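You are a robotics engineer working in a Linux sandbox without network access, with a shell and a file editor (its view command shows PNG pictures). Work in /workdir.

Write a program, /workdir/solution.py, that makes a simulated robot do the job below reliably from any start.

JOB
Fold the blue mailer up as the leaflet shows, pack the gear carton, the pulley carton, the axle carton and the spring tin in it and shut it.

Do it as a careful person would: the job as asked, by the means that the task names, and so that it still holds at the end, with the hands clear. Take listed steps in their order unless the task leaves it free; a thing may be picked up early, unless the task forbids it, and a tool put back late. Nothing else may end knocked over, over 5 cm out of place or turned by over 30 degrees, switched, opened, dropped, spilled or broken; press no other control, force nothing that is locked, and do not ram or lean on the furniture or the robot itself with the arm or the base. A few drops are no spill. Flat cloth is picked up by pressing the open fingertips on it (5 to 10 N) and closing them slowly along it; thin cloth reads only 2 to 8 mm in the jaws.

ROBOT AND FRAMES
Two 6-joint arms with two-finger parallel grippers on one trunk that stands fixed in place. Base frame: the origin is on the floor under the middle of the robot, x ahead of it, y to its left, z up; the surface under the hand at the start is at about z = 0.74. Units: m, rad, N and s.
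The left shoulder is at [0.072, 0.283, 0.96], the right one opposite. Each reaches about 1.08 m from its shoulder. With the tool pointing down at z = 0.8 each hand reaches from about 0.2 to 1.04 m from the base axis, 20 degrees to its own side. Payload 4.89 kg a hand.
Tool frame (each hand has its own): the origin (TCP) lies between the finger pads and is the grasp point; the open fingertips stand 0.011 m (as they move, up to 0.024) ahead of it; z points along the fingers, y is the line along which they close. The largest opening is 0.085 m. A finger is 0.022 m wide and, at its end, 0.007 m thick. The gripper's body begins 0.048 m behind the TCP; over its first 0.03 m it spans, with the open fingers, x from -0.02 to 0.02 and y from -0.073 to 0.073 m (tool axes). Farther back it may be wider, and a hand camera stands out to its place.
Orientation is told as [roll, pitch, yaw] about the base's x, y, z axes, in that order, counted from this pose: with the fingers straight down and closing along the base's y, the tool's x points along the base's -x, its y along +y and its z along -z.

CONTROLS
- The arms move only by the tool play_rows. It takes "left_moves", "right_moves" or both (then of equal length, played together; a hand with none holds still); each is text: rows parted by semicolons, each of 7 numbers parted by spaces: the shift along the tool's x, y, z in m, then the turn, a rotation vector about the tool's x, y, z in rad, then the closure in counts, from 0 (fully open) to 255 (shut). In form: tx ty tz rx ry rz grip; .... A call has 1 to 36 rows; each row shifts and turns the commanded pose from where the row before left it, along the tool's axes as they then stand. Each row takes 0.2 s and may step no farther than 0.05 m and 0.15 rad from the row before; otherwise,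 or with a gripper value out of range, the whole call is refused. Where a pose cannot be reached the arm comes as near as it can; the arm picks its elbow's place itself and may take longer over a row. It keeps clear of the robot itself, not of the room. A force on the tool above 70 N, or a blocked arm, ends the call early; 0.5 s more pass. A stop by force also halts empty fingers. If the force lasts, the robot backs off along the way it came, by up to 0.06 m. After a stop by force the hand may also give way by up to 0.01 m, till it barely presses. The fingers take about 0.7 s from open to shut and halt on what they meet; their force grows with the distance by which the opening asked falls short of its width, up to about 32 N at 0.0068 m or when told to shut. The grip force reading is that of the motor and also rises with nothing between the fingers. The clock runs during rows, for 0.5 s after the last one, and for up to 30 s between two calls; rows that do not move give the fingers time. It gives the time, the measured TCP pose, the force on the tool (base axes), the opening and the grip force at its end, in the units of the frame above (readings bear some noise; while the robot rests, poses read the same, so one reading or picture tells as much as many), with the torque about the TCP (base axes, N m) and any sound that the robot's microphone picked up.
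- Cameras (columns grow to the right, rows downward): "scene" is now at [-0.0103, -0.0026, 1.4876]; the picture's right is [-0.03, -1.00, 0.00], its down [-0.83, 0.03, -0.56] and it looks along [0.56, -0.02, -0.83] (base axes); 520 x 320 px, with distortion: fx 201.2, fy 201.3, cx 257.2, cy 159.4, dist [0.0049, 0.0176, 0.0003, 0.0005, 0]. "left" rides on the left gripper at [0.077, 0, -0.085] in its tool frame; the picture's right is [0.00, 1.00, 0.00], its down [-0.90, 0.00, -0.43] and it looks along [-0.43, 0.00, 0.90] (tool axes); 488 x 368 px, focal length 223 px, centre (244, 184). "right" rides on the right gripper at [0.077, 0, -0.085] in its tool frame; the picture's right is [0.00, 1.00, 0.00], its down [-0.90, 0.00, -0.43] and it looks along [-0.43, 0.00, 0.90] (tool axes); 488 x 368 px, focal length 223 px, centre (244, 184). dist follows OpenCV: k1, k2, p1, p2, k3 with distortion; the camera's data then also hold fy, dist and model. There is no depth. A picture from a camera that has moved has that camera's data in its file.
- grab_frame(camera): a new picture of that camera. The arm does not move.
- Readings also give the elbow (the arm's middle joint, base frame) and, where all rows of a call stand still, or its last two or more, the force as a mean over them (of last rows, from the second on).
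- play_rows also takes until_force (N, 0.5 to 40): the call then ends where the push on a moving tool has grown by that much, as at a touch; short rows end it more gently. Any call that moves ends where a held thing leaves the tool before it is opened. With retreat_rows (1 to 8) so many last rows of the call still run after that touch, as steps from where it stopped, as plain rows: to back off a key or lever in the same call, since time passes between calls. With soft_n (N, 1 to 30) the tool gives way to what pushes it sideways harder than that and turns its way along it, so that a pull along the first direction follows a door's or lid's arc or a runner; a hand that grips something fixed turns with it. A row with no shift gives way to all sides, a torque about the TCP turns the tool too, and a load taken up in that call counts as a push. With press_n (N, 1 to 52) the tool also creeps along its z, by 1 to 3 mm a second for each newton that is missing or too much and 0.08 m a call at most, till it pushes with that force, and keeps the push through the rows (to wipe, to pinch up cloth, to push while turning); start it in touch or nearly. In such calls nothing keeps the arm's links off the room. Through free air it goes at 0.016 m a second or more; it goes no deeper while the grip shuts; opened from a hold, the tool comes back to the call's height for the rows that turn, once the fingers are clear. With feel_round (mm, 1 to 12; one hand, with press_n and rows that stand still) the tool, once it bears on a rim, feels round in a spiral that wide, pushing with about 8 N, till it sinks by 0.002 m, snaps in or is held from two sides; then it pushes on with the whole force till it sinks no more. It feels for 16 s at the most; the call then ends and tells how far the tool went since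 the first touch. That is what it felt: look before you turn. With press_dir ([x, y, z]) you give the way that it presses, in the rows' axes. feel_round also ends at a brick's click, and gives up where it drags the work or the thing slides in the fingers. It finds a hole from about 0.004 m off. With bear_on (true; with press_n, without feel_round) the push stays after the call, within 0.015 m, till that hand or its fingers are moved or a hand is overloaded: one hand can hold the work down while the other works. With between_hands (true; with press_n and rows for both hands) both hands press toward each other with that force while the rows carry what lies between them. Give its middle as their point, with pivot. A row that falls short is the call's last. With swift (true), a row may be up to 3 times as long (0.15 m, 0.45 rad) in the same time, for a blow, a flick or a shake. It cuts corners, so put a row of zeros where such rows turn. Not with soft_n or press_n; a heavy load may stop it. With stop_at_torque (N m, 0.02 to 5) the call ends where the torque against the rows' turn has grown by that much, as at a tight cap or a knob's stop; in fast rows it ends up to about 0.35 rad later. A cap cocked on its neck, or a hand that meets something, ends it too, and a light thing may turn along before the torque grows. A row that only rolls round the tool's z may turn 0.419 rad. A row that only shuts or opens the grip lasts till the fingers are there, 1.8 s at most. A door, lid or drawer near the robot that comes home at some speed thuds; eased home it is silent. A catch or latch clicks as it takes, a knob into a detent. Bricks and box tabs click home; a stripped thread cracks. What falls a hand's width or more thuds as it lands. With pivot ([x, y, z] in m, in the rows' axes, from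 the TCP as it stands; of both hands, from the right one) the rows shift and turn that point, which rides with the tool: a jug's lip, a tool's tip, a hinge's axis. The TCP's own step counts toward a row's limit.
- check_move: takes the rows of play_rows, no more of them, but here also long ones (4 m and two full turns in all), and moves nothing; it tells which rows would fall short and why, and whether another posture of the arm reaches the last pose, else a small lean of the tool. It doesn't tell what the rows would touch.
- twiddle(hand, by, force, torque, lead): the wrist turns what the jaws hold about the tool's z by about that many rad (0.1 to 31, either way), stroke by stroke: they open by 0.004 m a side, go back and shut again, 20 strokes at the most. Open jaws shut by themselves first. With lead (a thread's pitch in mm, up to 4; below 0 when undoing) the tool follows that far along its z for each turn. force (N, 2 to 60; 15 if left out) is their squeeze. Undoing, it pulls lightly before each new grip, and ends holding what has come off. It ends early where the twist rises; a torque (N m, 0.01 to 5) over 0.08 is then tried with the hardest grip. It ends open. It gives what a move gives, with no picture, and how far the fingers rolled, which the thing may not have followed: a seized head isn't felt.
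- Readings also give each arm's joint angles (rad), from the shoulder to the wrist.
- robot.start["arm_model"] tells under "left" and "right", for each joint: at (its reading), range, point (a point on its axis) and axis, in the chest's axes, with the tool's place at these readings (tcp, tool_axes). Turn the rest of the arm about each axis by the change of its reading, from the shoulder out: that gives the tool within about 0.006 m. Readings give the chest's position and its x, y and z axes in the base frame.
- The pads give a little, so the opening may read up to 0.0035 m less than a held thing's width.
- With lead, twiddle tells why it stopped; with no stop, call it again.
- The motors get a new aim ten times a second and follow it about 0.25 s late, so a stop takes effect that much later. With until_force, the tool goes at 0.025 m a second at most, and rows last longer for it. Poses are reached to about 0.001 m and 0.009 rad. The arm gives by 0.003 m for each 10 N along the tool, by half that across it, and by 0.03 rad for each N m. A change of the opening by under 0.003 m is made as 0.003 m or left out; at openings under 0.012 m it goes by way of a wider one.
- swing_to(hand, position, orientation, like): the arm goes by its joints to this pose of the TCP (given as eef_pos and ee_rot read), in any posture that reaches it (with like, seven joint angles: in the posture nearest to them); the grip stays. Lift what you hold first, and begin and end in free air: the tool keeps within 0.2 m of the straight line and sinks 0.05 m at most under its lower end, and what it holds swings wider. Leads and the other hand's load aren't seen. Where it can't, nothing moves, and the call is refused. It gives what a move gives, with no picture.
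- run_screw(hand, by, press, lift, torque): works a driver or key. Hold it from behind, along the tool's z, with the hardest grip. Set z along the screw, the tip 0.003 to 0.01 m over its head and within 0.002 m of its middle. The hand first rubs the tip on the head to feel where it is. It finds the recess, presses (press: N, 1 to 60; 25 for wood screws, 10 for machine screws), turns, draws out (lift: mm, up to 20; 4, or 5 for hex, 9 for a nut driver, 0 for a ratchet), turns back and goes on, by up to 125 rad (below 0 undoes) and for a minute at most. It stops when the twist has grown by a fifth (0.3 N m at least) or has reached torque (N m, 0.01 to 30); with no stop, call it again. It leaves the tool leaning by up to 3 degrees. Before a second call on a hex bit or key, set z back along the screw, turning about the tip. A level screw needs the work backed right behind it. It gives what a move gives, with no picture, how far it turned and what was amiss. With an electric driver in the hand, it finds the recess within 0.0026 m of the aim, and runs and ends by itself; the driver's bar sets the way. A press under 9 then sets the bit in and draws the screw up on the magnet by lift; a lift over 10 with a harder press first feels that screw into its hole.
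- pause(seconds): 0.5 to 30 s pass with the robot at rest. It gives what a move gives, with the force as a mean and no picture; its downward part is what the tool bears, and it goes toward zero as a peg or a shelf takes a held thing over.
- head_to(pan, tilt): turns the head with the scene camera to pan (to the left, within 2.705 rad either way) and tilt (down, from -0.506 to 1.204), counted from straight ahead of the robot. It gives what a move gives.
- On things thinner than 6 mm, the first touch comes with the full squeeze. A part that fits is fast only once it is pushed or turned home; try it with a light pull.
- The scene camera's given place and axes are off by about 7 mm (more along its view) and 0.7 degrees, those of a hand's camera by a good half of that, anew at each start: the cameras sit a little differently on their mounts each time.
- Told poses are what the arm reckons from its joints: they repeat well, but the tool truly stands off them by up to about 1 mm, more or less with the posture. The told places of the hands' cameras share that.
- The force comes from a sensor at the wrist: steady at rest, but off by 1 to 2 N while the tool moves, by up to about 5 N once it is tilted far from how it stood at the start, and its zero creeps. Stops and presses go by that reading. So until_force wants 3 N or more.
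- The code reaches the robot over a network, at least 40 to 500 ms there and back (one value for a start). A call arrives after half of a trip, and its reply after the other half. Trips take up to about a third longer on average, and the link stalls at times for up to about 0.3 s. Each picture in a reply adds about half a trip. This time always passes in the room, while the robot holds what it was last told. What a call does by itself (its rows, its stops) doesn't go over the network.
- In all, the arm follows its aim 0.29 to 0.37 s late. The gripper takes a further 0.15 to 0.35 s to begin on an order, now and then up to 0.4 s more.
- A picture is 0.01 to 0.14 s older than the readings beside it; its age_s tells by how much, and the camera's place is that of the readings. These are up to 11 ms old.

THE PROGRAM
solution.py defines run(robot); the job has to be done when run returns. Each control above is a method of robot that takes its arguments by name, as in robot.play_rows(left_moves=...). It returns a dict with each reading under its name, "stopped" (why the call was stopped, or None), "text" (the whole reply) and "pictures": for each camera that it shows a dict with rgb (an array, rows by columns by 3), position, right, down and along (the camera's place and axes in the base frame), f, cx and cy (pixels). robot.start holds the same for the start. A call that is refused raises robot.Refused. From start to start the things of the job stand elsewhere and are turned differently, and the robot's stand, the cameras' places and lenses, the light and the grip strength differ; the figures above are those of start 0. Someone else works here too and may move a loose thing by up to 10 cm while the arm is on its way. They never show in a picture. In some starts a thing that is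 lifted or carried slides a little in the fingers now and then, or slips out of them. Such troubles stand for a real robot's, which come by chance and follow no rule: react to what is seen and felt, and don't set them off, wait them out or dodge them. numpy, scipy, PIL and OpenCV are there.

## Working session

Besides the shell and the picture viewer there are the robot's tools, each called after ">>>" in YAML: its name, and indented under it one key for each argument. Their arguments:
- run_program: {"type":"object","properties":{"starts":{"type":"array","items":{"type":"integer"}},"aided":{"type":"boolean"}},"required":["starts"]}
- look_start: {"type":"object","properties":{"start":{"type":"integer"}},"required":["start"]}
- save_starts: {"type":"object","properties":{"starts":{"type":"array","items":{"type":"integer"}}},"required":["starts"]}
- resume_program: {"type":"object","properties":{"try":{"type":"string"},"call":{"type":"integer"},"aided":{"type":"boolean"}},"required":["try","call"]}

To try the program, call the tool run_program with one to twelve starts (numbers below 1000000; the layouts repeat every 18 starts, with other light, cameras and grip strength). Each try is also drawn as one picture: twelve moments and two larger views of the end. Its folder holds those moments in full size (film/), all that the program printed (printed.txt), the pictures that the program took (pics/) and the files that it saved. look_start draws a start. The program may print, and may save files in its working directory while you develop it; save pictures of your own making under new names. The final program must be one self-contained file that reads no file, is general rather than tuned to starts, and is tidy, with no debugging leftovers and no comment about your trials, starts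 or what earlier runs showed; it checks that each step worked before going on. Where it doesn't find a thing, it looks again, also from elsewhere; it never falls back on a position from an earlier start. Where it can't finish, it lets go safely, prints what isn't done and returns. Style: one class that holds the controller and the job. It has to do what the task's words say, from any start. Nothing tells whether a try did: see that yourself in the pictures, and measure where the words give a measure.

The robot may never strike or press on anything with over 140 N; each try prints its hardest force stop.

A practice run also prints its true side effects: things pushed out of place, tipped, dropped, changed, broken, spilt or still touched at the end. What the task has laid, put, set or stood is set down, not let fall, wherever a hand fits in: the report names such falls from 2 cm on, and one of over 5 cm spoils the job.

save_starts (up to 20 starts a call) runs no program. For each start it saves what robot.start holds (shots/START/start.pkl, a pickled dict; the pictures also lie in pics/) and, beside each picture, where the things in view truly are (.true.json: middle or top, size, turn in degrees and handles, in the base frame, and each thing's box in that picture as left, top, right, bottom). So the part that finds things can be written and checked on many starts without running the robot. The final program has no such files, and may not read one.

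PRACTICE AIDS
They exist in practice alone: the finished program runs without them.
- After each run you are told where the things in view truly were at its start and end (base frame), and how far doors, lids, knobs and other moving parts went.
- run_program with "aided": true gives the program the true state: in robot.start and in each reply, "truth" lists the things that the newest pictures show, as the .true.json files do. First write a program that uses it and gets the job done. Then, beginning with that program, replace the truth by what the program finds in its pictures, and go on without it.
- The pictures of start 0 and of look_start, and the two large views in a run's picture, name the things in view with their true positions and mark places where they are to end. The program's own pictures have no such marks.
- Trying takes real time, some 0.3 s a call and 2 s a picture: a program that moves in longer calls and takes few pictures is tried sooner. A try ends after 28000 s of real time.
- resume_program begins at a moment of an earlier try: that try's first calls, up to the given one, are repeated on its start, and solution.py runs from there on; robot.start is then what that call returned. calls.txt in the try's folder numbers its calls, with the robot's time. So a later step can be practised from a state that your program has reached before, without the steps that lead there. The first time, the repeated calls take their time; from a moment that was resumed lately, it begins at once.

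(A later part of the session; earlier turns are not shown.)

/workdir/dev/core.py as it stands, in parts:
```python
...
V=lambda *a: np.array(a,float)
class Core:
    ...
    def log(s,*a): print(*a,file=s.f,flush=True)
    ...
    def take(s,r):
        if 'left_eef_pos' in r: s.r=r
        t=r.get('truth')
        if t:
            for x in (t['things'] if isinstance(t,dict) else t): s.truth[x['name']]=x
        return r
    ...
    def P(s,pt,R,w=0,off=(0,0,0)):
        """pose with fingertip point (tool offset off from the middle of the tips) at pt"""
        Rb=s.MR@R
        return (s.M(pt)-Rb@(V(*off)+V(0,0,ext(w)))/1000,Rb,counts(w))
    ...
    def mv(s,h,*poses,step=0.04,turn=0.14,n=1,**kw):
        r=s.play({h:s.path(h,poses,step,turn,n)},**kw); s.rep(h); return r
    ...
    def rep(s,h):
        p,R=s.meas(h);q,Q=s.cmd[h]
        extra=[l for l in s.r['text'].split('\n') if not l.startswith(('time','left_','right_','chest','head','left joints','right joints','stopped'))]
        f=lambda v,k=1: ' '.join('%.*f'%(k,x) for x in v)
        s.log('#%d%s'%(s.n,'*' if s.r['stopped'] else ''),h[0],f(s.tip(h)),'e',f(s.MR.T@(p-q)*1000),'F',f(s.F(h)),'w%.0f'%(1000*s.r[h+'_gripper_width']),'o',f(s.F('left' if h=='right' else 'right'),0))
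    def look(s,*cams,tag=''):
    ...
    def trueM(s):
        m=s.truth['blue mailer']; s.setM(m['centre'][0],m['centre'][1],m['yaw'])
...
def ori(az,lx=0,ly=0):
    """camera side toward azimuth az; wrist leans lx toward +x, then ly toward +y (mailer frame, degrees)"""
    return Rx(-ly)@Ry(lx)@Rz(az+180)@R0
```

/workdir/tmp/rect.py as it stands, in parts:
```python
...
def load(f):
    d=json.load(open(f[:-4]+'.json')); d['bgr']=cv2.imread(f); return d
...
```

```bash
cd /workdir; ls; cat dev/core.py; cat dev/e2.py; cat last.sh; cat show.py
```

```text
dev
last.sh
pics
runs
shots
show.py
solution.py
start0
tmp
import time, json
import numpy as np, cv2
from scipy.spatial.transform import Rotation as Rot
np.set_printoptions(precision=4,suppress=True,linewidth=200)
R0=np.diag([-1.,1,-1]); D=np.pi/180
def rpy(R): return Rot.from_matrix(R@R0).as_euler('xyz')
def rv(v): return Rot.from_rotvec(v).as_matrix()
def lg(R): return Rot.from_matrix(R).as_rotvec()
def Rx(a): return rv([a*D,0,0])
def Ry(a): return rv([0,a*D,0])
def Rz(a): return rv([0,0,a*D])
V=lambda *a: np.array(a,float)
class Core:
    def __init__(s,robot):
        s.robot=robot; s.r=robot.start; s.cmd={}; s.g={}; s.f=open('log.txt','w'); s.truth={}; s.n=0; s.t0=time.time()
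        for h in ('left','right'): s.cmd[h]=s.meas(h); s.g[h]=int(np.clip(round(255*(1-s.r[h+'_gripper_width']/0.0853)),0,255))
        s.take(robot.start)
    def log(s,*a): print(*a,file=s.f,flush=True)
    def meas(s,h): return V(*s.r[h+'_eef_pos']),Rot.from_euler('xyz',s.r[h+'_ee_rot']).as_matrix()@R0
    def take(s,r):
        if 'left_eef_pos' in r: s.r=r
        t=r.get('truth')
        if t:
            for x in (t['things'] if isinstance(t,dict) else t): s.truth[x['name']]=x
        return r
    def play(s,paths,**kw):
        n=max(len(p) for p in paths.values())
        for i in range(0,n,36):
            a={}; start=dict(s.cmd)
            for h,P in paths.items():
                P=list(P)+[P[-1]]*(n-len(P)); p,R=s.cmd[h]; rows=[]
                for q,Q,g in P[i:i+36]:
                    rows.append(' '.join('%.6f'%x for x in np.r_[R.T@(q-p),lg(R.T@Q)])+' %d'%g); p,R=q,Q
                a[h+'_moves']=';'.join(rows); s.cmd[h]=(p,R); s.g[h]=g
            r=s.take(s.robot.play_rows(**a,**kw)); s.n+=1
            odd={k:v for k,v in r.items() if not k.startswith(('left_','right_','left joints','right joints','chest','head')) and k not in ('stopped','text','time','truth','pictures')}
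            odd=[l for l in r['text'].split('\n') if not l.startswith(('left_still','right_still','time','left_e','left_w','left_m','left_g','left_j','right_e','right_w','right_m','right_g','right_j','chest','head','left joints','right joints'))]
            odd=[l for l in odd if 'changed by as much' not in l]
            if odd: s.log('   !',*odd)
            if r['stopped'] or 'reach' in r['text']:
                import re
                m=re.search(r'row (\d+)',r['stopped'] or '')
                for h in paths:
                    if m and 'lies on the row' in r['stopped']:
                        P=[start[h]]+list(paths[h])[i:]; k=min(int(m.group(1)),len(P)-1); (p,R,*_),(q,Q,*_)=P[k-1],P[k]
                        mp,mR=s.meas(h); d=q-p
                        u=np.clip((mp-p)@d/(d@d),-3,1) if d@d>1e-10 else 1
                        s.cmd[h]=(p+u*d,R@rv(lg(R.T@Q)*np.clip(u,0,1)))
                    else: s.cmd[h]=s.meas(h)
                break
        return r
    def line(s,a,b,step=0.04,turn=0.14,n=1):
        (p,R,g),(q,Q,k)=a,b; w=lg(R.T@Q)
        n=max(n,int(np.ceil(np.linalg.norm(q-p)/step)),int(np.ceil(np.linalg.norm(w)/turn)))
        return [(p+(q-p)*i/n,R@rv(w*i/n),k) for i in range(1,n+1)]
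    def cur(s,h): return (*s.cmd[h],s.g[h])
    def go(s,h,p=None,R=None,g=None,step=0.04,n=1,**kw):
        c=s.cur(h)
        return s.play({h:s.line(c,(c[0] if p is None else p,c[1] if R is None else R,c[2] if g is None else g),step,n=n)},**kw)
    # mailer frame helpers (mm)
    def setM(s,x,y,yaw,z=0.74): s.Mp=V(x,y,z); s.MR=Rz(yaw)
    def M(s,p): return s.Mp+s.MR@V(*p)/1000
    def toM(s,p): return s.MR.T@(V(*p)-s.Mp)*1000
    def P(s,pt,R,w=0,off=(0,0,0)):
        """pose with fingertip point (tool offset off from the middle of the tips) at pt"""
        Rb=s.MR@R
        return (s.M(pt)-Rb@(V(*off)+V(0,0,ext(w)))/1000,Rb,counts(w))
    def tip(s,h,off=(0,0,0)):
        p,R=s.meas(h); return s.toM(p+R@(V(*off)+V(0,0,ext(1000*s.r[h+'_gripper_width'])))/1000)
    def F(s,h): return s.MR.T@V(*s.r[h+'_wrist_force'])
    def path(s,h,poses,step=0.04,turn=0.14,n=1):
        out=[];c=s.cur(h)
        for q in poses: out+=s.line(c,q,step,turn,n); c=q
        return out
    def mv(s,h,*poses,step=0.04,turn=0.14,n=1,**kw):
        r=s.play({h:s.path(h,poses,step,turn,n)},**kw); s.rep(h); return r
    def mv2(s,L,R,step=0.04,turn=0.14,n=1,**kw):
        out={'left':[],'right':[]}; a,b=s.cur('left'),s.cur('right')
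        for l,r in zip(L,R):
            k=max(len(s.line(a,l,step,turn,n)),len(s.line(b,r,step,turn,n)))
            out['left']+=s.line(a,l,step,turn,k); out['right']+=s.line(b,r,step,turn,k); a,b=l,r
        r=s.play(out,**kw); s.rep('left'); s.rep('right'); return r
    def rep(s,h):
        p,R=s.meas(h);q,Q=s.cmd[h]
        extra=[l for l in s.r['text'].split('\n') if not l.startswith(('time','left_','right_','chest','head','left joints','right joints','stopped'))]
        f=lambda v,k=1: ' '.join('%.*f'%(k,x) for x in v)
        s.log('#%d%s'%(s.n,'*' if s.r['stopped'] else ''),h[0],f(s.tip(h)),'e',f(s.MR.T@(p-q)*1000),'F',f(s.F(h)),'w%.0f'%(1000*s.r[h+'_gripper_width']),'o',f(s.F('left' if h=='right' else 'right'),0))
    def look(s,*cams,tag=''):
        out={}
        for c in cams:
            r=s.take(s.robot.grab_frame(camera=c)); s.n+=1; s.pic=r['pictures'][c]
            for x in r.get('truth') or []:
                if x['name'].startswith('blue mailer ') and 'now' in x: out[''.join(w[0] for w in x['name'].split()[2:])+('F' if x['name'].endswith('tuck flap') else '')]=x['now']
        m=s.truth.get('blue mailer')
        s.log('LOOK #%d'%s.n,tag,cams,{k:v for k,v in out.items() if abs(v)>0.5},m and (m['centre'],m['yaw'],m['tilt']))
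        return out
    def down(s,h,f=4,d=0.025):
        return s.mv(h,(s.cmd[h][0]-V(0,0,d),s.cmd[h][1],s.g[h]),step=0.003,until_force=f)
    def shift(s,h,d,**kw):
        return s.mv(h,(s.cmd[h][0]+s.MR@V(*d)/1000,s.cmd[h][1],s.g[h]),**kw)
    def bear(s,h,f=20):
        d=s.cmd[h][1].T@V(0,0,-1)
        r=s.mv(h,s.cur(h),n=4,press_n=f,press_dir=[float(x) for x in d],bear_on=True); s.cmd[h]=s.meas(h); return r
    def press(s,h,poses,f,d,**kw):
        d=s.cmd[h][1].T@s.MR@V(*d); d/=np.linalg.norm(d)
        r=s.mv(h,*poses,press_n=f,press_dir=[float(x) for x in d],**kw); return r
    def edge(s,h,d,f=6,first=5,n=10):
        d=V(*d); f0=s.F(h)@d
        s.shift(h,d*first+V(0,0,-0.5),step=0.002)
        for i in range(n):
            x=f0-s.F(h)@d
            if x>f-0.7: return True
            s.shift(h,d*(1.8 if x<2.5 else max((f-x)/3,0.7)))
        return False
    def free(s,h,d=25):
        s.cmd[h]=s.meas(h); s.shift(h,(0,0,d)); s.cmd[h]=s.meas(h)
    def hold(s,h,x,y,R,w=0,f=40,z=20):
        s.mv(h,s.P((x,y,max(z,s.tip(h)[2])),R,w),s.P((x,y,z),R,w)); s.down(h); s.bear(h,f)
    def trueM(s):
        m=s.truth['blue mailer']; s.setM(m['centre'][0],m['centre'][1],m['yaw'])
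def ext(w): return np.interp(w,[0,18,31,45,58,72,85.3],[24.5,24.6,23.8,22.2,19.9,16,11.2])
def counts(w): return int(round(np.interp(w,[0,2.7,8,12.6,18,31.3,45.1,58.5,72.2,85.3],[255,245,230,215,200,160,120,80,40,0])))
def ori(az,lx=0,ly=0):
    """camera side toward azimuth az; wrist leans lx toward +x, then ly toward +y (mailer frame, degrees)"""
    return Rx(-ly)@Ry(lx)@Rz(az+180)@R0
def run(robot):
    s=Core(robot); s.trueM(); L,R='left','right'
    RL=ori(90,0,35); X=30
    s.mv2([s.P((X,25,100),RL,60)],[s.P((X,-152,100),ori(0))])
    s.hold(L,X,25,RL,60,f=45)
    RR,w,off=ori(0,0,0),0,(0,-5.5,0)
    s.mv(R,s.P((X,-129,40),RR,w,off),s.P((X,-129,9),RR,w,off))
    s.down(R); z=s.tip(R,off)[2]; s.log('table',z)
    s.edge(R,(0,1,0),f=14)
    t=s.tip(R,off); s.log('edge',t); r=-61.5-t[1]-4.5
    def arc(a,r): return V(X,-61.5-r*np.cos(a*D),1.5+r*np.sin(a*D))
    def at(a,r,d,lean=0): return s.P(arc(a,r)-V(0,0,d),ori(0,0,-lean),w,off)
    for a in (6,12,18,24,32,40):
        s.mv(R,*[at(b,r,2+b/20) for b in (a-3,a)])
        s.look(R,tag=a)
    if s.truth['blue mailer front wall']['now']<20: return
    s.mv(R,at(50,62,6),at(60,62,9),n=2);s.look(R,tag=60)
    def on(a):
        return s.P(arc(a,52)+V(0,-np.sin(a*D),-np.cos(a*D))*1.5,ori(0,0,-np.interp(a,[70,110],[0,15])),w,off)
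    back=lambda top:[on(a) for a in np.arange(top-10,79,-10)]+[s.P((X,-112,40),RR,w,off)]
    for top in (90,110,130,150,170):
        s.mv(R,*[on(a) for a in np.arange(80,top+1,10)],n=2); s.look(R,tag=top)
        s.mv(R,*back(top),n=1); s.look(R,tag='free')
    robot.pause(seconds=15); s.look(R,tag='waited')
    s.mv(R,*[on(a) for a in np.arange(80,91,10)],n=2); s.look(R,tag=90)
    s.mv(R,*[on(a) for a in np.arange(100,171,10)],n=2); s.look(R,tag=170); s.take(robot.pause(seconds=15)); s.rep(R)
    s.mv(R,*back(170),n=1); s.look(R,tag='free')
    s.look('scene')
d=$(ls -d runs/* | sort -t/ -k2 -n | tail -1); echo $d; date +%H:%M; cat $d/log.txt | sed 's/the commanded pose now lies.*//; s/the force on the tool changed by as much as was asked/touch/' | tail -${1:-200}
import sys,glob,cv2,numpy as np,os
# show.py [run] pattern... -> tmp/a.png
a=sys.argv[1:]
runs=sorted(glob.glob('runs/*'),key=lambda d:int(os.path.basename(d).split('_')[0]))
d=runs[-1]; sc=1; nc=4
while a and a[0][0] in 'rsc' and '=' in a[0]:
    k,v=a.pop(0).split('=')
    if k=='r': d=glob.glob('runs/%03d*'%int(v))[0]
    if k=='s': sc=float(v)
    if k=='c': nc=int(v)
fs=[]
for p in a or ['*']: fs+=sorted(f for f in glob.glob(f'{d}/pics/{p}*.png') if p!='*' or '/000_' not in f)
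ims=[]
for f in fs:
    im=cv2.imread(f)
    if 'scene' not in f: im=im[::-1,::-1].copy()
    im=cv2.resize(im,(int(488*sc),int(368*sc)),interpolation=cv2.INTER_CUBIC if sc>1 else cv2.INTER_AREA); cv2.putText(im,os.path.basename(f)[:-4],(5,im.shape[0]-8),0,0.6,(0,255,255),2); ims.append(im)
nc=min(nc,len(ims))
while len(ims)%nc: ims.append(ims[0]*0)
cv2.imwrite('tmp/a.png',np.vstack([np.hstack(ims[i:i+nc]) for i in range(0,len(ims),nc)])); print(d,len(fs))
```

View /workdir/start0/pics/000_scene.png

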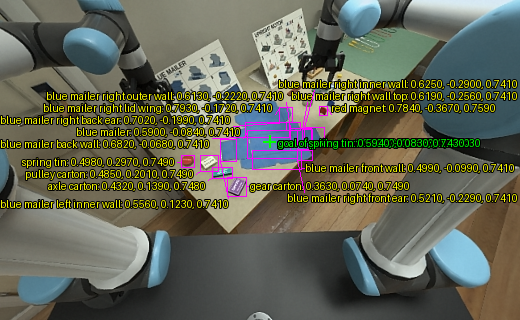

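```bash
cd /workdir; ls runs runs/017_start10 runs/017_start10/film; sh last.sh 80; cat runs/017_start10/printed.txt | head -40; python3 -c "
import json;d=json.load(open('shots/10/pics/000_scene.true.json'))
for t in (d['things'] if isinstance(d,dict) else d): print(t)"
```

```text
runs:
002_start1
003_start3
004_start7
005_start7
006_start10
007_start10
008_start10
009_start10
010_start10
011_start10
012_start10
013_start10
014_start10
015_start10
016_start10
017_start10

runs/017_start10:
calls.txt
film
film.png
log.txt
pics
printed.txt
solution.py

runs/017_start10/film:
00_0s.png
01_6s.png
02_18s.png
03_24s.png
04_30s.png
05_37s.png
06_49s.png
07_57s.png
08_77s.png
09_83s.png
10_103s.png
11_103s.png
runs/017_start10
16:29
#1 l 30.2 24.5 100.2 e 0.3 -0.6 0.2 F -0.4 0.5 0.1 w60 o -0 -0 -1
#1 r 30.1 -151.3 99.8 e 0.2 0.7 -0.2 F -0.4 -0.3 -0.6 w0 o -0 1 0
#2 l 29.6 24.5 20.3 e -0.4 -0.6 0.2 F 0.1 0.8 0.7 w60 o -0 0 -1
#3* l 30.2 24.9 9.0 e 0.2 -0.2 0.0 F 0.3 1.3 1.1 w60 o -1 0 -1
#4 l 31.4 25.0 8.4 e 1.5 -0.4 -1.4 F -5.6 -6.6 42.7 w63 o 0 -0 -1
#5 r 29.4 -134.1 8.8 e -0.4 0.4 -0.2 F -0.5 0.5 0.0 w0 o -5 -5 45
#6* r 29.1 -134.2 -0.5 e -0.8 0.3 0.0 F -0.7 -1.0 1.6 w0 o -5 -5 44
table -0.49969375063796395
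#7 r 29.3 -129.7 -0.5 e -0.6 -0.1 0.5 F -1.2 -1.3 1.2 w0 o -4 -5 45
#8 r 29.2 -129.3 -0.5 e -0.6 -1.5 0.5 F 0.3 -5.7 1.4 w0 o -5 -5 44
#9 r 29.4 -128.4 -0.4 e -0.5 -3.5 0.6 F -0.5 -11.6 3.0 w0 o -5 -4 44
#10 r 29.5 -127.9 -0.2 e -0.4 -4.0 0.8 F 0.5 -15.6 3.3 w0 o -4 -4 44
edge [  29.4912 -122.3509   -0.2742]
#11 r 29.7 -127.2 3.6 e -0.2 -3.8 -1.5 F 1.9 -12.9 -1.2 w0 o -5 -4 44
LOOK #12 6 ('right',) {'fw': 3.7} ([0.586, -0.127, 0.741], -53.0, 0)
#13 r 29.8 -126.5 8.9 e -0.1 -4.0 -1.7 F 1.1 -13.7 -1.5 w0 o -4 -3 44
LOOK #14 12 ('right',) {'fw': 8.6} ([0.586, -0.127, 0.741], -52.0, 0)
#15 r 29.9 -125.2 14.4 e 0.0 -4.2 -1.6 F 0.7 -13.9 -2.2 w0 o -4 -3 44
LOOK #16 18 ('right',) {'fw': 13.7} ([0.586, -0.127, 0.741], -52.0, 0)
#17 r 29.8 -123.5 19.6 e -0.1 -4.6 -1.6 F 0.6 -13.8 -0.8 w0 o -4 -3 44
LOOK #18 24 ('right',) {'fw': 18.7} ([0.587, -0.127, 0.741], -52.0, 0)
#19 r 30.0 -119.6 27.6 e 0.1 -4.4 -0.2 F 0.4 -15.2 1.5 w0 o -4 -2 44
LOOK #20 32 ('right',) {'fw': 26.7} ([0.587, -0.126, 0.741], -52.0, 0)
#21 r 30.2 -115.0 34.6 e 0.3 -4.5 0.9 F 0.1 -16.7 4.4 w0 o -3 -2 43
LOOK #22 40 ('right',) {'fw': 34.4} ([0.587, -0.126, 0.741], -52.0, 0)
#23 r 30.0 -101.5 49.2 e 0.2 -3.2 3.0 F -0.2 -13.2 9.4 w0 o -3 -2 43
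LOOK #24 60 ('right',) {'fw': 52.7} ([0.587, -0.126, 0.741], -52.0, 0)
#25 r 29.6 -68.6 57.1 e -0.3 -0.2 4.3 F -3.3 -4.4 11.3 w0 o -3 -2 43
LOOK #26 90 ('right',) {'fw': 87.5} ([0.587, -0.126, 0.741], -52.0, 0)
#27 r 29.5 -116.7 40.0 e -0.4 0.8 0.0 F -0.2 0.2 0.1 w0 o -4 -2 44
LOOK #28 free ('right',) {'fw': 43.3} ([0.587, -0.126, 0.741], -52.0, 0)
#29 r 29.6 -49.4 54.0 e -0.4 0.9 4.5 F -1.2 -2.0 10.4 w0 o -4 -1 44
LOOK #30 110 ('right',) {'fw': 105.9} ([0.587, -0.126, 0.741], -52.0, 0)
#31 r 29.5 -116.9 39.4 e -0.4 0.6 -0.6 F -0.5 0.7 -0.4 w0 o -4 -1 44
LOOK #32 free ('right',) {'fw': 50.8} ([0.587, -0.126, 0.741], -52.0, 0)
#33 r 29.6 -34.7 41.8 e -0.2 -0.2 0.9 F -0.6 -3.1 2.2 w0 o -3 -2 44
LOOK #34 130 ('right',) {'fw': 125.6} ([0.587, -0.126, 0.741], -52.0, 0)
#35 r 29.8 -116.8 39.4 e -0.0 0.6 -0.6 F -0.2 0.3 -0.2 w0 o -4 -2 44
LOOK #36 free ('right',) {'fw': 64.2} ([0.587, -0.126, 0.741], -52.0, 0)
#37 r 29.9 -23.4 30.6 e -0.0 -0.8 3.3 F -0.2 -7.4 10.3 w0 o -3 -2 44
LOOK #38 150 ('right',) {'fw': 142.7, 'rfe': -16.2, 'lfe': -16.2} ([0.587, -0.126, 0.741], -52.0, 0)
#39 r 29.1 -117.5 39.3 e -0.8 -0.1 -0.7 F -0.3 0.5 -0.8 w0 o -3 -2 44
LOOK #40 free ('right',) {'fw': 74.7, 'rfe': -3.8, 'lfe': -3.8} ([0.587, -0.126, 0.741], -52.0, 0)
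#41 r 29.6 -16.7 17.6 e -0.3 -1.0 7.0 F -1.9 -6.3 17.6 w0 o -3 -0 44
LOOK #42 170 ('right',) {'fw': 160.6, 'rfe': -75.3, 'lfe': -75.3} ([0.587, -0.126, 0.741], -52.0, 0)
#43 r 29.1 -117.4 38.8 e -0.8 -0.1 -1.2 F -0.3 0.5 -0.5 w0 o -4 -0 46
LOOK #44 free ('right',) {'fw': 85.3, 'rfe': -36.1, 'lfe': -36.1} ([0.587, -0.126, 0.741], -52.0, 0)
LOOK #45 waited ('right',) {'fw': 85.3, 'rfe': -36.1, 'lfe': -36.1} ([0.587, -0.126, 0.741], -52.0, 0)
#46 r 29.8 -68.6 51.7 e -0.1 -0.1 -1.1 F 0.5 -0.7 0.0 w0 o -4 -1 46
LOOK #47 90 ('right',) {'fw': 92.4, 'rfe': -36.1, 'lfe': -36.1} ([0.587, -0.126, 0.741], -52.0, 0)
#48 r 29.6 -17.1 16.8 e -0.3 -1.4 6.2 F -0.3 -8.3 17.6 w0 o -3 -0 45
LOOK #49 170 ('right',) {'fw': 160.7, 'rfe': -76.3, 'lfe': -76.3} ([0.588, -0.126, 0.741], -52.0, 0)
#49 r 29.7 -16.9 16.7 e -0.3 -1.2 6.1 F 0.4 -7.2 17.3 w0 o -3 0 45
#50 r 29.9 -117.5 38.8 e 0.0 -0.2 -1.2 F -0.4 0.2 0.1 w0 o -4 -0 46
LOOK #51 free ('right',) {'fw': 96.3, 'rfe': -44.3, 'lfe': -44.3} ([0.588, -0.126, 0.741], -52.0, 0)
LOOK #52  ('scene',) {'fw': 96.3, 'rfe': -44.3, 'lfe': -44.3} ([0.588, -0.126, 0.741], -52.0, 0)
{'name': 'blue mailer', 'centre': [0.585, -0.127, 0.741], 'size': [0.216, 0.123, 0.003], 'yaw': -53.0, 'tilt': 0, 'foot_top_z': [0.74, 0.743], 'box': [261, 118, 313, 156]}
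{'name': 'gear carton', 'centre': [0.314, -0.01, 0.749], 'size': [0.07, 0.048, 0.018], 'yaw': 73.0, 'tilt': 0, 'foot_top_z': [0.74, 0.758], 'box': [252, 180, 272, 197]}
{'name': 'blue mailer inside', 'top': [0.589, -0.124, 0.743], 'size': [0.172, 0.096], 'yaw': -53.0}
{'name': 'pulley carton', 'centre': [0.357, 0.105, 0.749], 'size': [0.06, 0.044, 0.018], 'yaw': -82.0, 'tilt': 0, 'foot_top_z': [0.74, 0.758], 'box': [226, 172, 242, 185]}
{'name': 'axle carton', 'centre': [0.559, 0.129, 0.748], 'size': [0.08, 0.026, 0.017], 'yaw': -146.0, 'tilt': 0, 'foot_top_z': [0.74, 0.757], 'box': [225, 131, 239, 147]}
{'name': 'spring tin', 'centre': [0.44, 0.225, 0.749], 'size': [0.052, 0.052, 0.018], 'yaw': -146.0, 'tilt': 0, 'foot_top_z': [0.74, 0.758], 'box': [201, 155, 214, 167]}
{'name': 'blue mailer front wall', 'centre': [0.512, -0.183, 0.741], 'moves': 'turns', 'axis': [-0.61, 0.79, 0.0], 'pivot': [0.537, -0.164, 0.741], 'now': 0.0, 'shut_open': [90.0, 0.0], 'box': [278, 134, 322, 166]}
{'name': 'blue mailer right front ear', 'centre': [0.593, -0.288, 0.741], 'handles': [[0.61, -0.303, 0.741]], 'moves': 'turns', 'axis': [-0.79, -0.61, 0.0], 'pivot': [0.575, -0.267, 0.741], 'now': -0.0, 'shut_open': [90.0, 0.0], 'box': [314, 129, 328, 142]}
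{'name': 'blue mailer left front ear', 'centre': [0.432, -0.077, 0.741], 'handles': [[0.422, -0.058, 0.741]], 'moves': 'turns', 'axis': [0.79, 0.61, 0.0], 'pivot': [0.447, -0.101, 0.741], 'now': -0.0, 'shut_open': [90.0, 0.0], 'box': [269, 156, 288, 170]}
{'name': 'blue mailer right outer wall', 'centre': [0.671, -0.238, 0.741], 'moves': 'turns', 'axis': [-0.79, -0.61, 0.0], 'pivot': [0.651, -0.213, 0.741], 'now': 0.0, 'shut_open': [90.0, 0.0], 'box': [296, 112, 322, 133]}
{'name': 'blue mailer left outer wall', 'centre': [0.5, -0.016, 0.741], 'moves': 'turns', 'axis': [0.79, 0.61, 0.0], 'pivot': [0.52, -0.041, 0.741], 'now': 0.0, 'shut_open': [90.0, 0.0], 'box': [249, 138, 277, 164]}
{'name': 'blue mailer back wall', 'centre': [0.659, -0.07, 0.741], 'moves': 'turns', 'axis': [0.61, -0.79, 0.0], 'pivot': [0.634, -0.09, 0.741], 'now': -0.0, 'shut_open': [90.0, 0.0], 'box': [253, 111, 294, 138]}
{'name': 'blue mailer left lid wing', 'centre': [0.66, 0.081, 0.741], 'handles': [[0.656, 0.107, 0.741]], 'moves': 'turns', 'axis': [0.79, 0.61, 0.0], 'pivot': [0.672, 0.061, 0.741], 'now': 0.0, 'shut_open': [90.0, 0.0], 'box': [235, 115, 254, 130]}
{'name': 'blue mailer right wall top', 'centre': [0.692, -0.266, 0.741], 'moves': 'turns', 'axis': [-0.79, -0.61, 0.0], 'pivot': [0.69, -0.263, 0.741], 'now': 0.0, 'shut_open': [90.0, 0.0], 'box': [305, 112, 323, 126]}
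{'name': 'blue mailer left wall top', 'centre': [0.479, 0.012, 0.741], 'moves': 'turns', 'axis': [0.79, 0.61, 0.0], 'pivot': [0.481, 0.009, 0.741], 'now': 0.0, 'shut_open': [90.0, 0.0], 'box': [248, 146, 266, 164]}
{'name': 'blue mailer left back ear', 'centre': [0.578, 0.034, 0.741], 'handles': [[0.561, 0.049, 0.741]], 'moves': 'turns', 'axis': [0.79, 0.61, 0.0], 'pivot': [0.596, 0.013, 0.741], 'now': 0.0, 'shut_open': [90.0, 0.0], 'box': [245, 130, 260, 143]}
```

View /workdir/runs/017_start10/film.png

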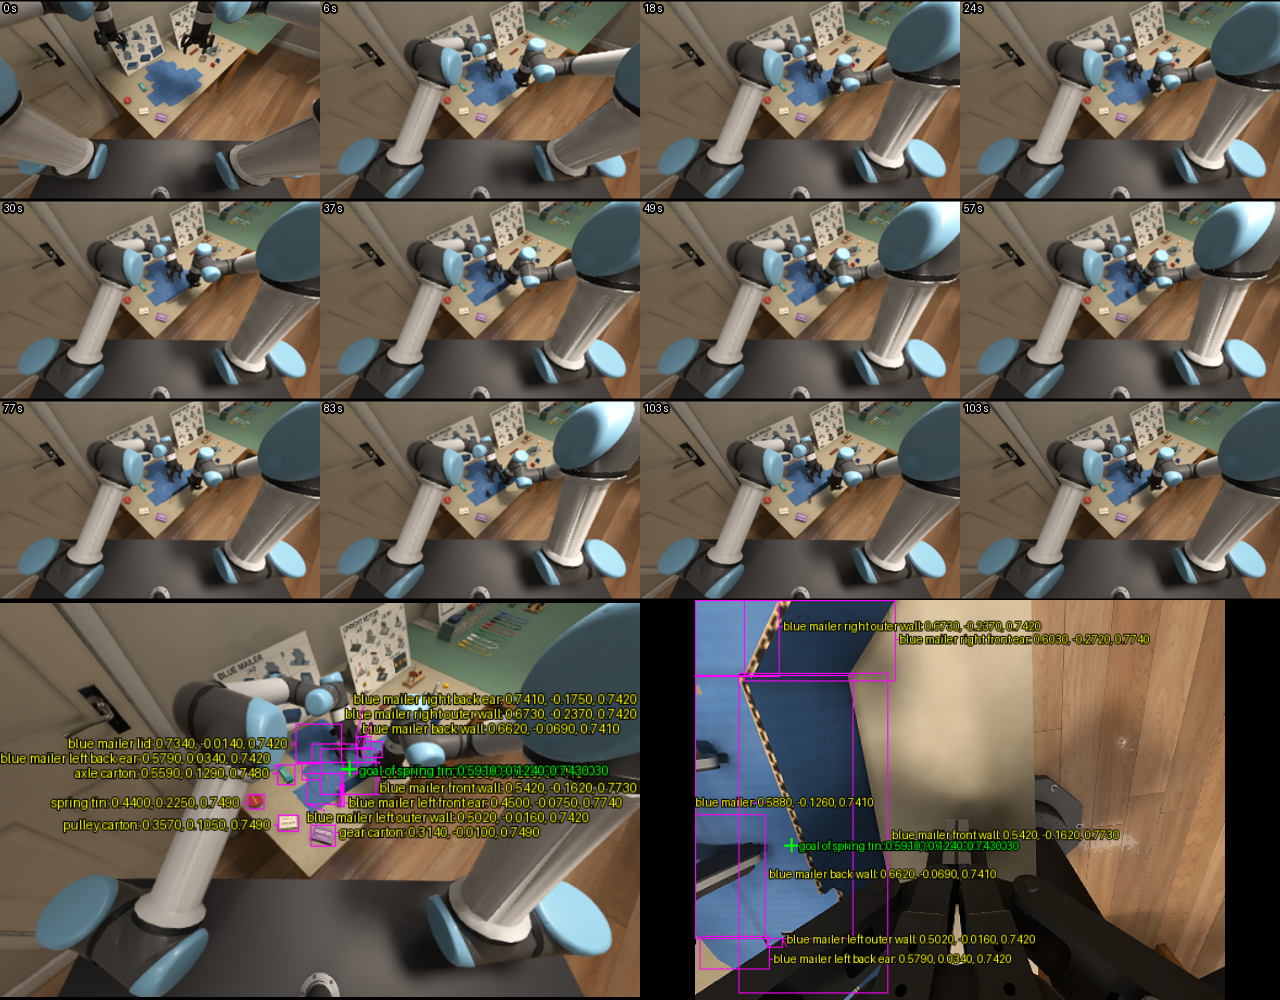

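```bash
cd /workdir; python3 -c "
import cv2,numpy as np
ims=[]
for i in range(18):
    im=cv2.imread(f'shots/{i}/pics/000_scene.png'); im=im[20:270,90:440]; im=cv2.resize(im,None,fx=1.3,fy=1.3); cv2.putText(im,str(i),(5,25),0,0.9,(0,255,255),2); ims.append(im)
cv2.imwrite('tmp/a.png',np.vstack([np.hstack(ims[i:i+3]) for i in range(0,9,3)]))
cv2.imwrite('tmp/b.png',np.vstack([np.hstack(ims[i:i+3]) for i in range(9,18,3)]))
"; ls tmp pics; cat tmp/rect.py
```

```text
pics:

tmp:
a.png
b.png
geo.py
rect.py
scenes0.png
scenes1.png
import cv2,numpy as np,json,glob
def load(f):
    d=json.load(open(f[:-4]+'.json')); d['bgr']=cv2.imread(f); return d
def proj(d,P):
    q=(P-np.array(d['position']))@np.array([d['right'],d['down'],d['along']]).T
    return np.stack([d['cx']+d['f']*q[...,0]/q[...,2],d['cy']+d['f']*q[...,1]/q[...,2]],-1)
def rect(d,c,a,x0,x1,y0,y1,res,z):
    xs=np.arange(x0,x1,res);ys=np.arange(y1,y0,-res)
    X,Y=np.meshgrid(xs,ys)
    P=np.stack([c[0]+np.cos(a)*X-np.sin(a)*Y,c[1]+np.sin(a)*X+np.cos(a)*Y,X*0+z],-1)
    uv=proj(d,P).astype(np.float32)
    return cv2.remap(d['bgr'],uv[...,0],uv[...,1],cv2.INTER_CUBIC)
if __name__=='__main__':
    c=[0.668,-0.099];a=np.radians(22)
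    def grid(im,x0,y1,res):
        for x in np.arange(-0.3,0.31,0.02):
            u=int(round((x-x0)/res)); cv2.line(im,(u,0),(u,im.shape[0]),(0,255,255),1); cv2.putText(im,'%d'%round(x*1000),(u+2,12),0,0.45,(255,255,255))
        for y in np.arange(-0.3,0.41,0.02):
            v=int(round((y1-y)/res)); cv2.line(im,(0,v),(im.shape[1],v),(0,255,255),1); cv2.putText(im,'%d'%round(y*1000),(2,v-2),0,0.45,(255,255,255))
    A=rect(load('runs/003_start3/pics/026_left.png'),c,a,-0.26,-0.06,0.04,0.32,0.00025,0.743);B=A.copy();grid(B,-0.26,0.32,0.00025)
    A=cv2.addWeighted(A,.7,B,.3,0)
    C=rect(load('runs/003_start3/pics/029_left.png'),c,a,-0.26,-0.06,-0.14,0.14,0.00025,0.743);B=C.copy();grid(B,-0.26,0.14,0.00025)
    C=cv2.addWeighted(C,.7,B,.3,0)
    h=min(len(A),len(C))
    cv2.imwrite('tmp/a.png',np.hstack([A[:h],C[:h]]))
    a=cv2.imread('runs/003_start3/pics/008_left.png')[::-1,::-1][140:368,150:488]
    b=cv2.imread('runs/003_start3/pics/013_left.png')[::-1,::-1][140:368,0:338+150]
    cv2.imwrite('tmp/b.png',cv2.resize(np.vstack([np.hstack([a,np.zeros((228,150,3),np.uint8)]),b]),None,fx=3,fy=3,interpolation=cv2.INTER_CUBIC))
```

View /workdir/tmp/a.png

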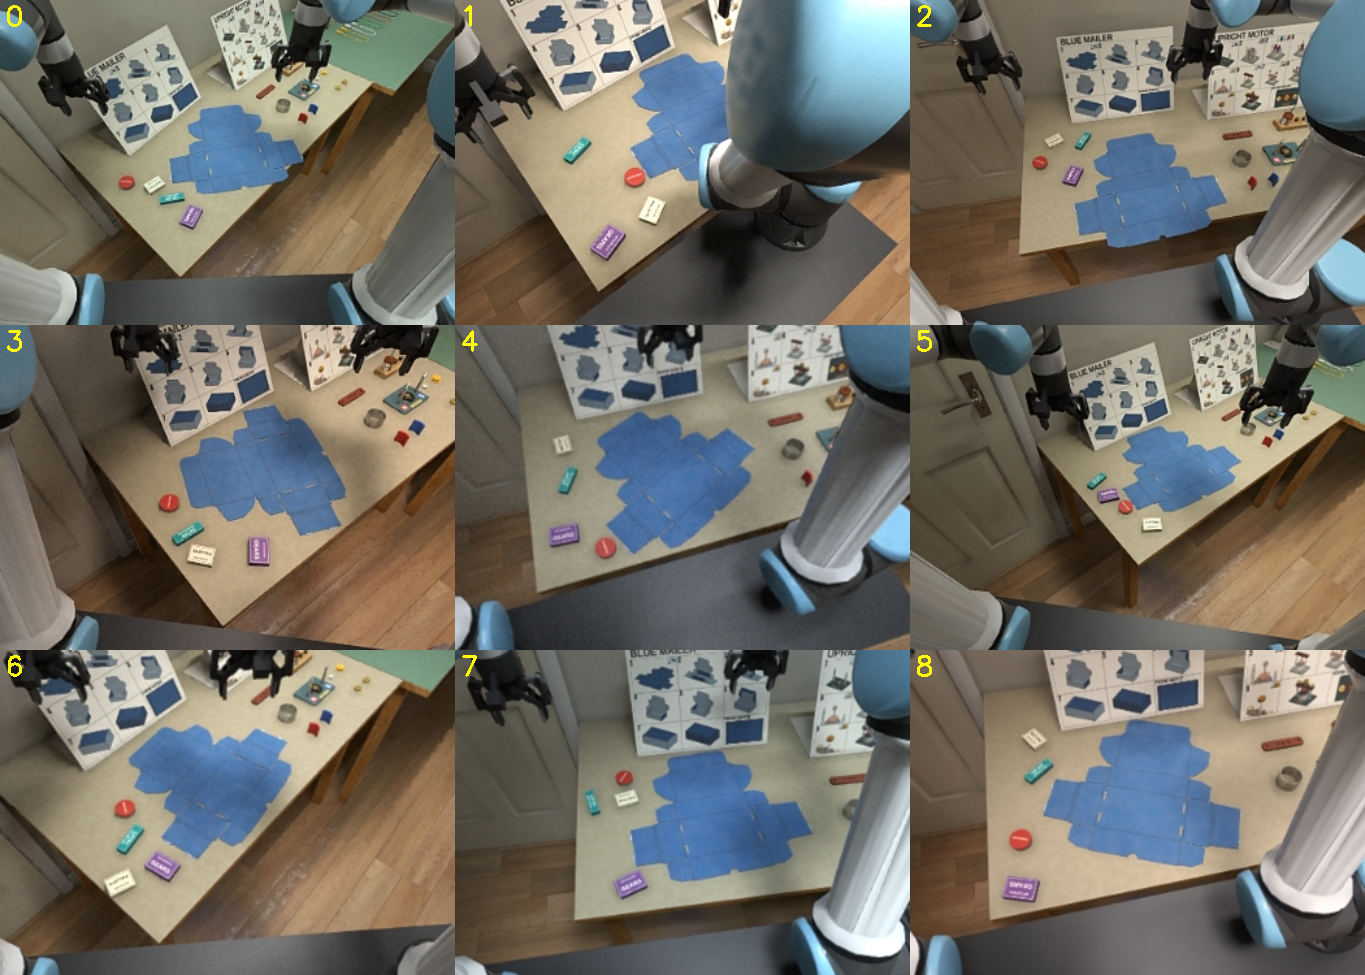

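View /workdir/tmp/b.png

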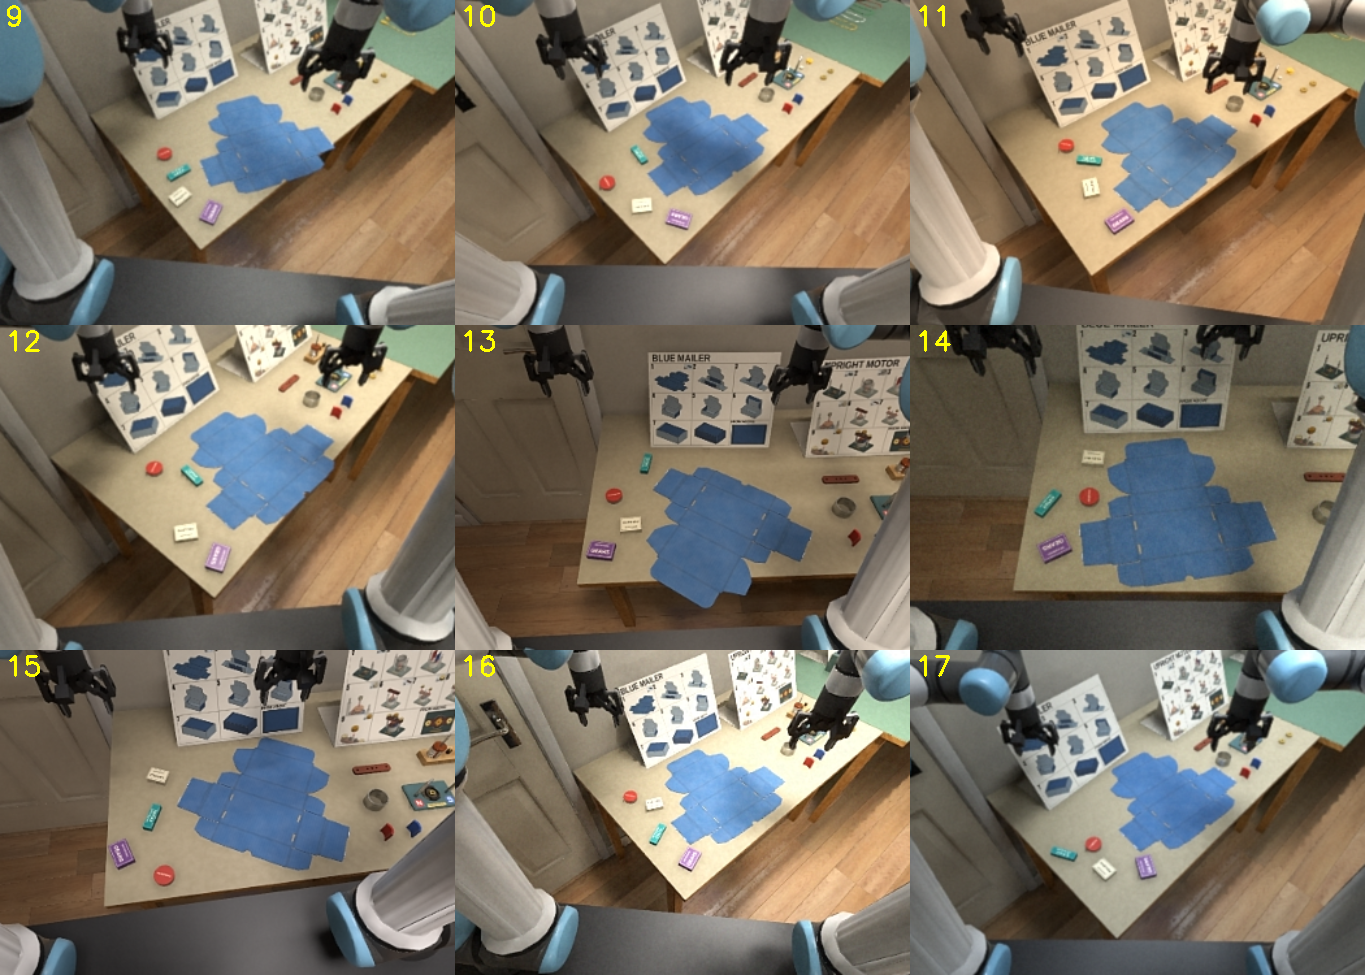

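```bash
cd /workdir; sed -n 28,36p runs/017_start10/calls.txt | cut -c1-150; cat > dev/e3.py <<'E'
def run(robot):
    s=Core(robot); s.look('right'); s.trueM(); L,R='left','right'; X=30
    RR,w,off=ori(0,0,0),0,(0,-5.5,0)
    def arc(a,r): return V(X,-61.5-r*np.cos(a*D),1.5+r*np.sin(a*D))
    def on(a):
        return s.P(arc(a,52)+V(0,-np.sin(a*D),-np.cos(a*D))*1.5,ori(0,0,-np.interp(a,[70,110],[0,15])),w,off)
    back=lambda top:[on(a) for a in np.arange(top-10,79,-10)]+[s.P((X,-112,40),RR,w,off)]
    top=130
    for T in (0,0,4,10,30,90):
        s.mv(R,*[on(a) for a in np.arange(80,top+1,10)],n=1); s.look(R,tag=top)
        t=time.time()
        for i in range(int(np.ceil(T/30))): s.take(robot.pause(seconds=min(T,30))); s.rep(R)
        s.log('held',T,'real',time.time()-t,s.r['time'])
        s.mv(R,*back(top),n=1); s.look(R,tag='free')
    s.take(robot.pause(seconds=30)); s.look(R,tag='waited')
E
cat dev/core.py dev/e3.py > solution.py
```

```text
28 34.0 s grab_frame
29 36.6 s play_rows
30 36.8 s grab_frame
31 38.7 s play_rows
32 39.0 s grab_frame
33 42.3 s play_rows
34 42.5 s grab_frame
35 44.8 s play_rows
36 45.0 s grab_frame
```

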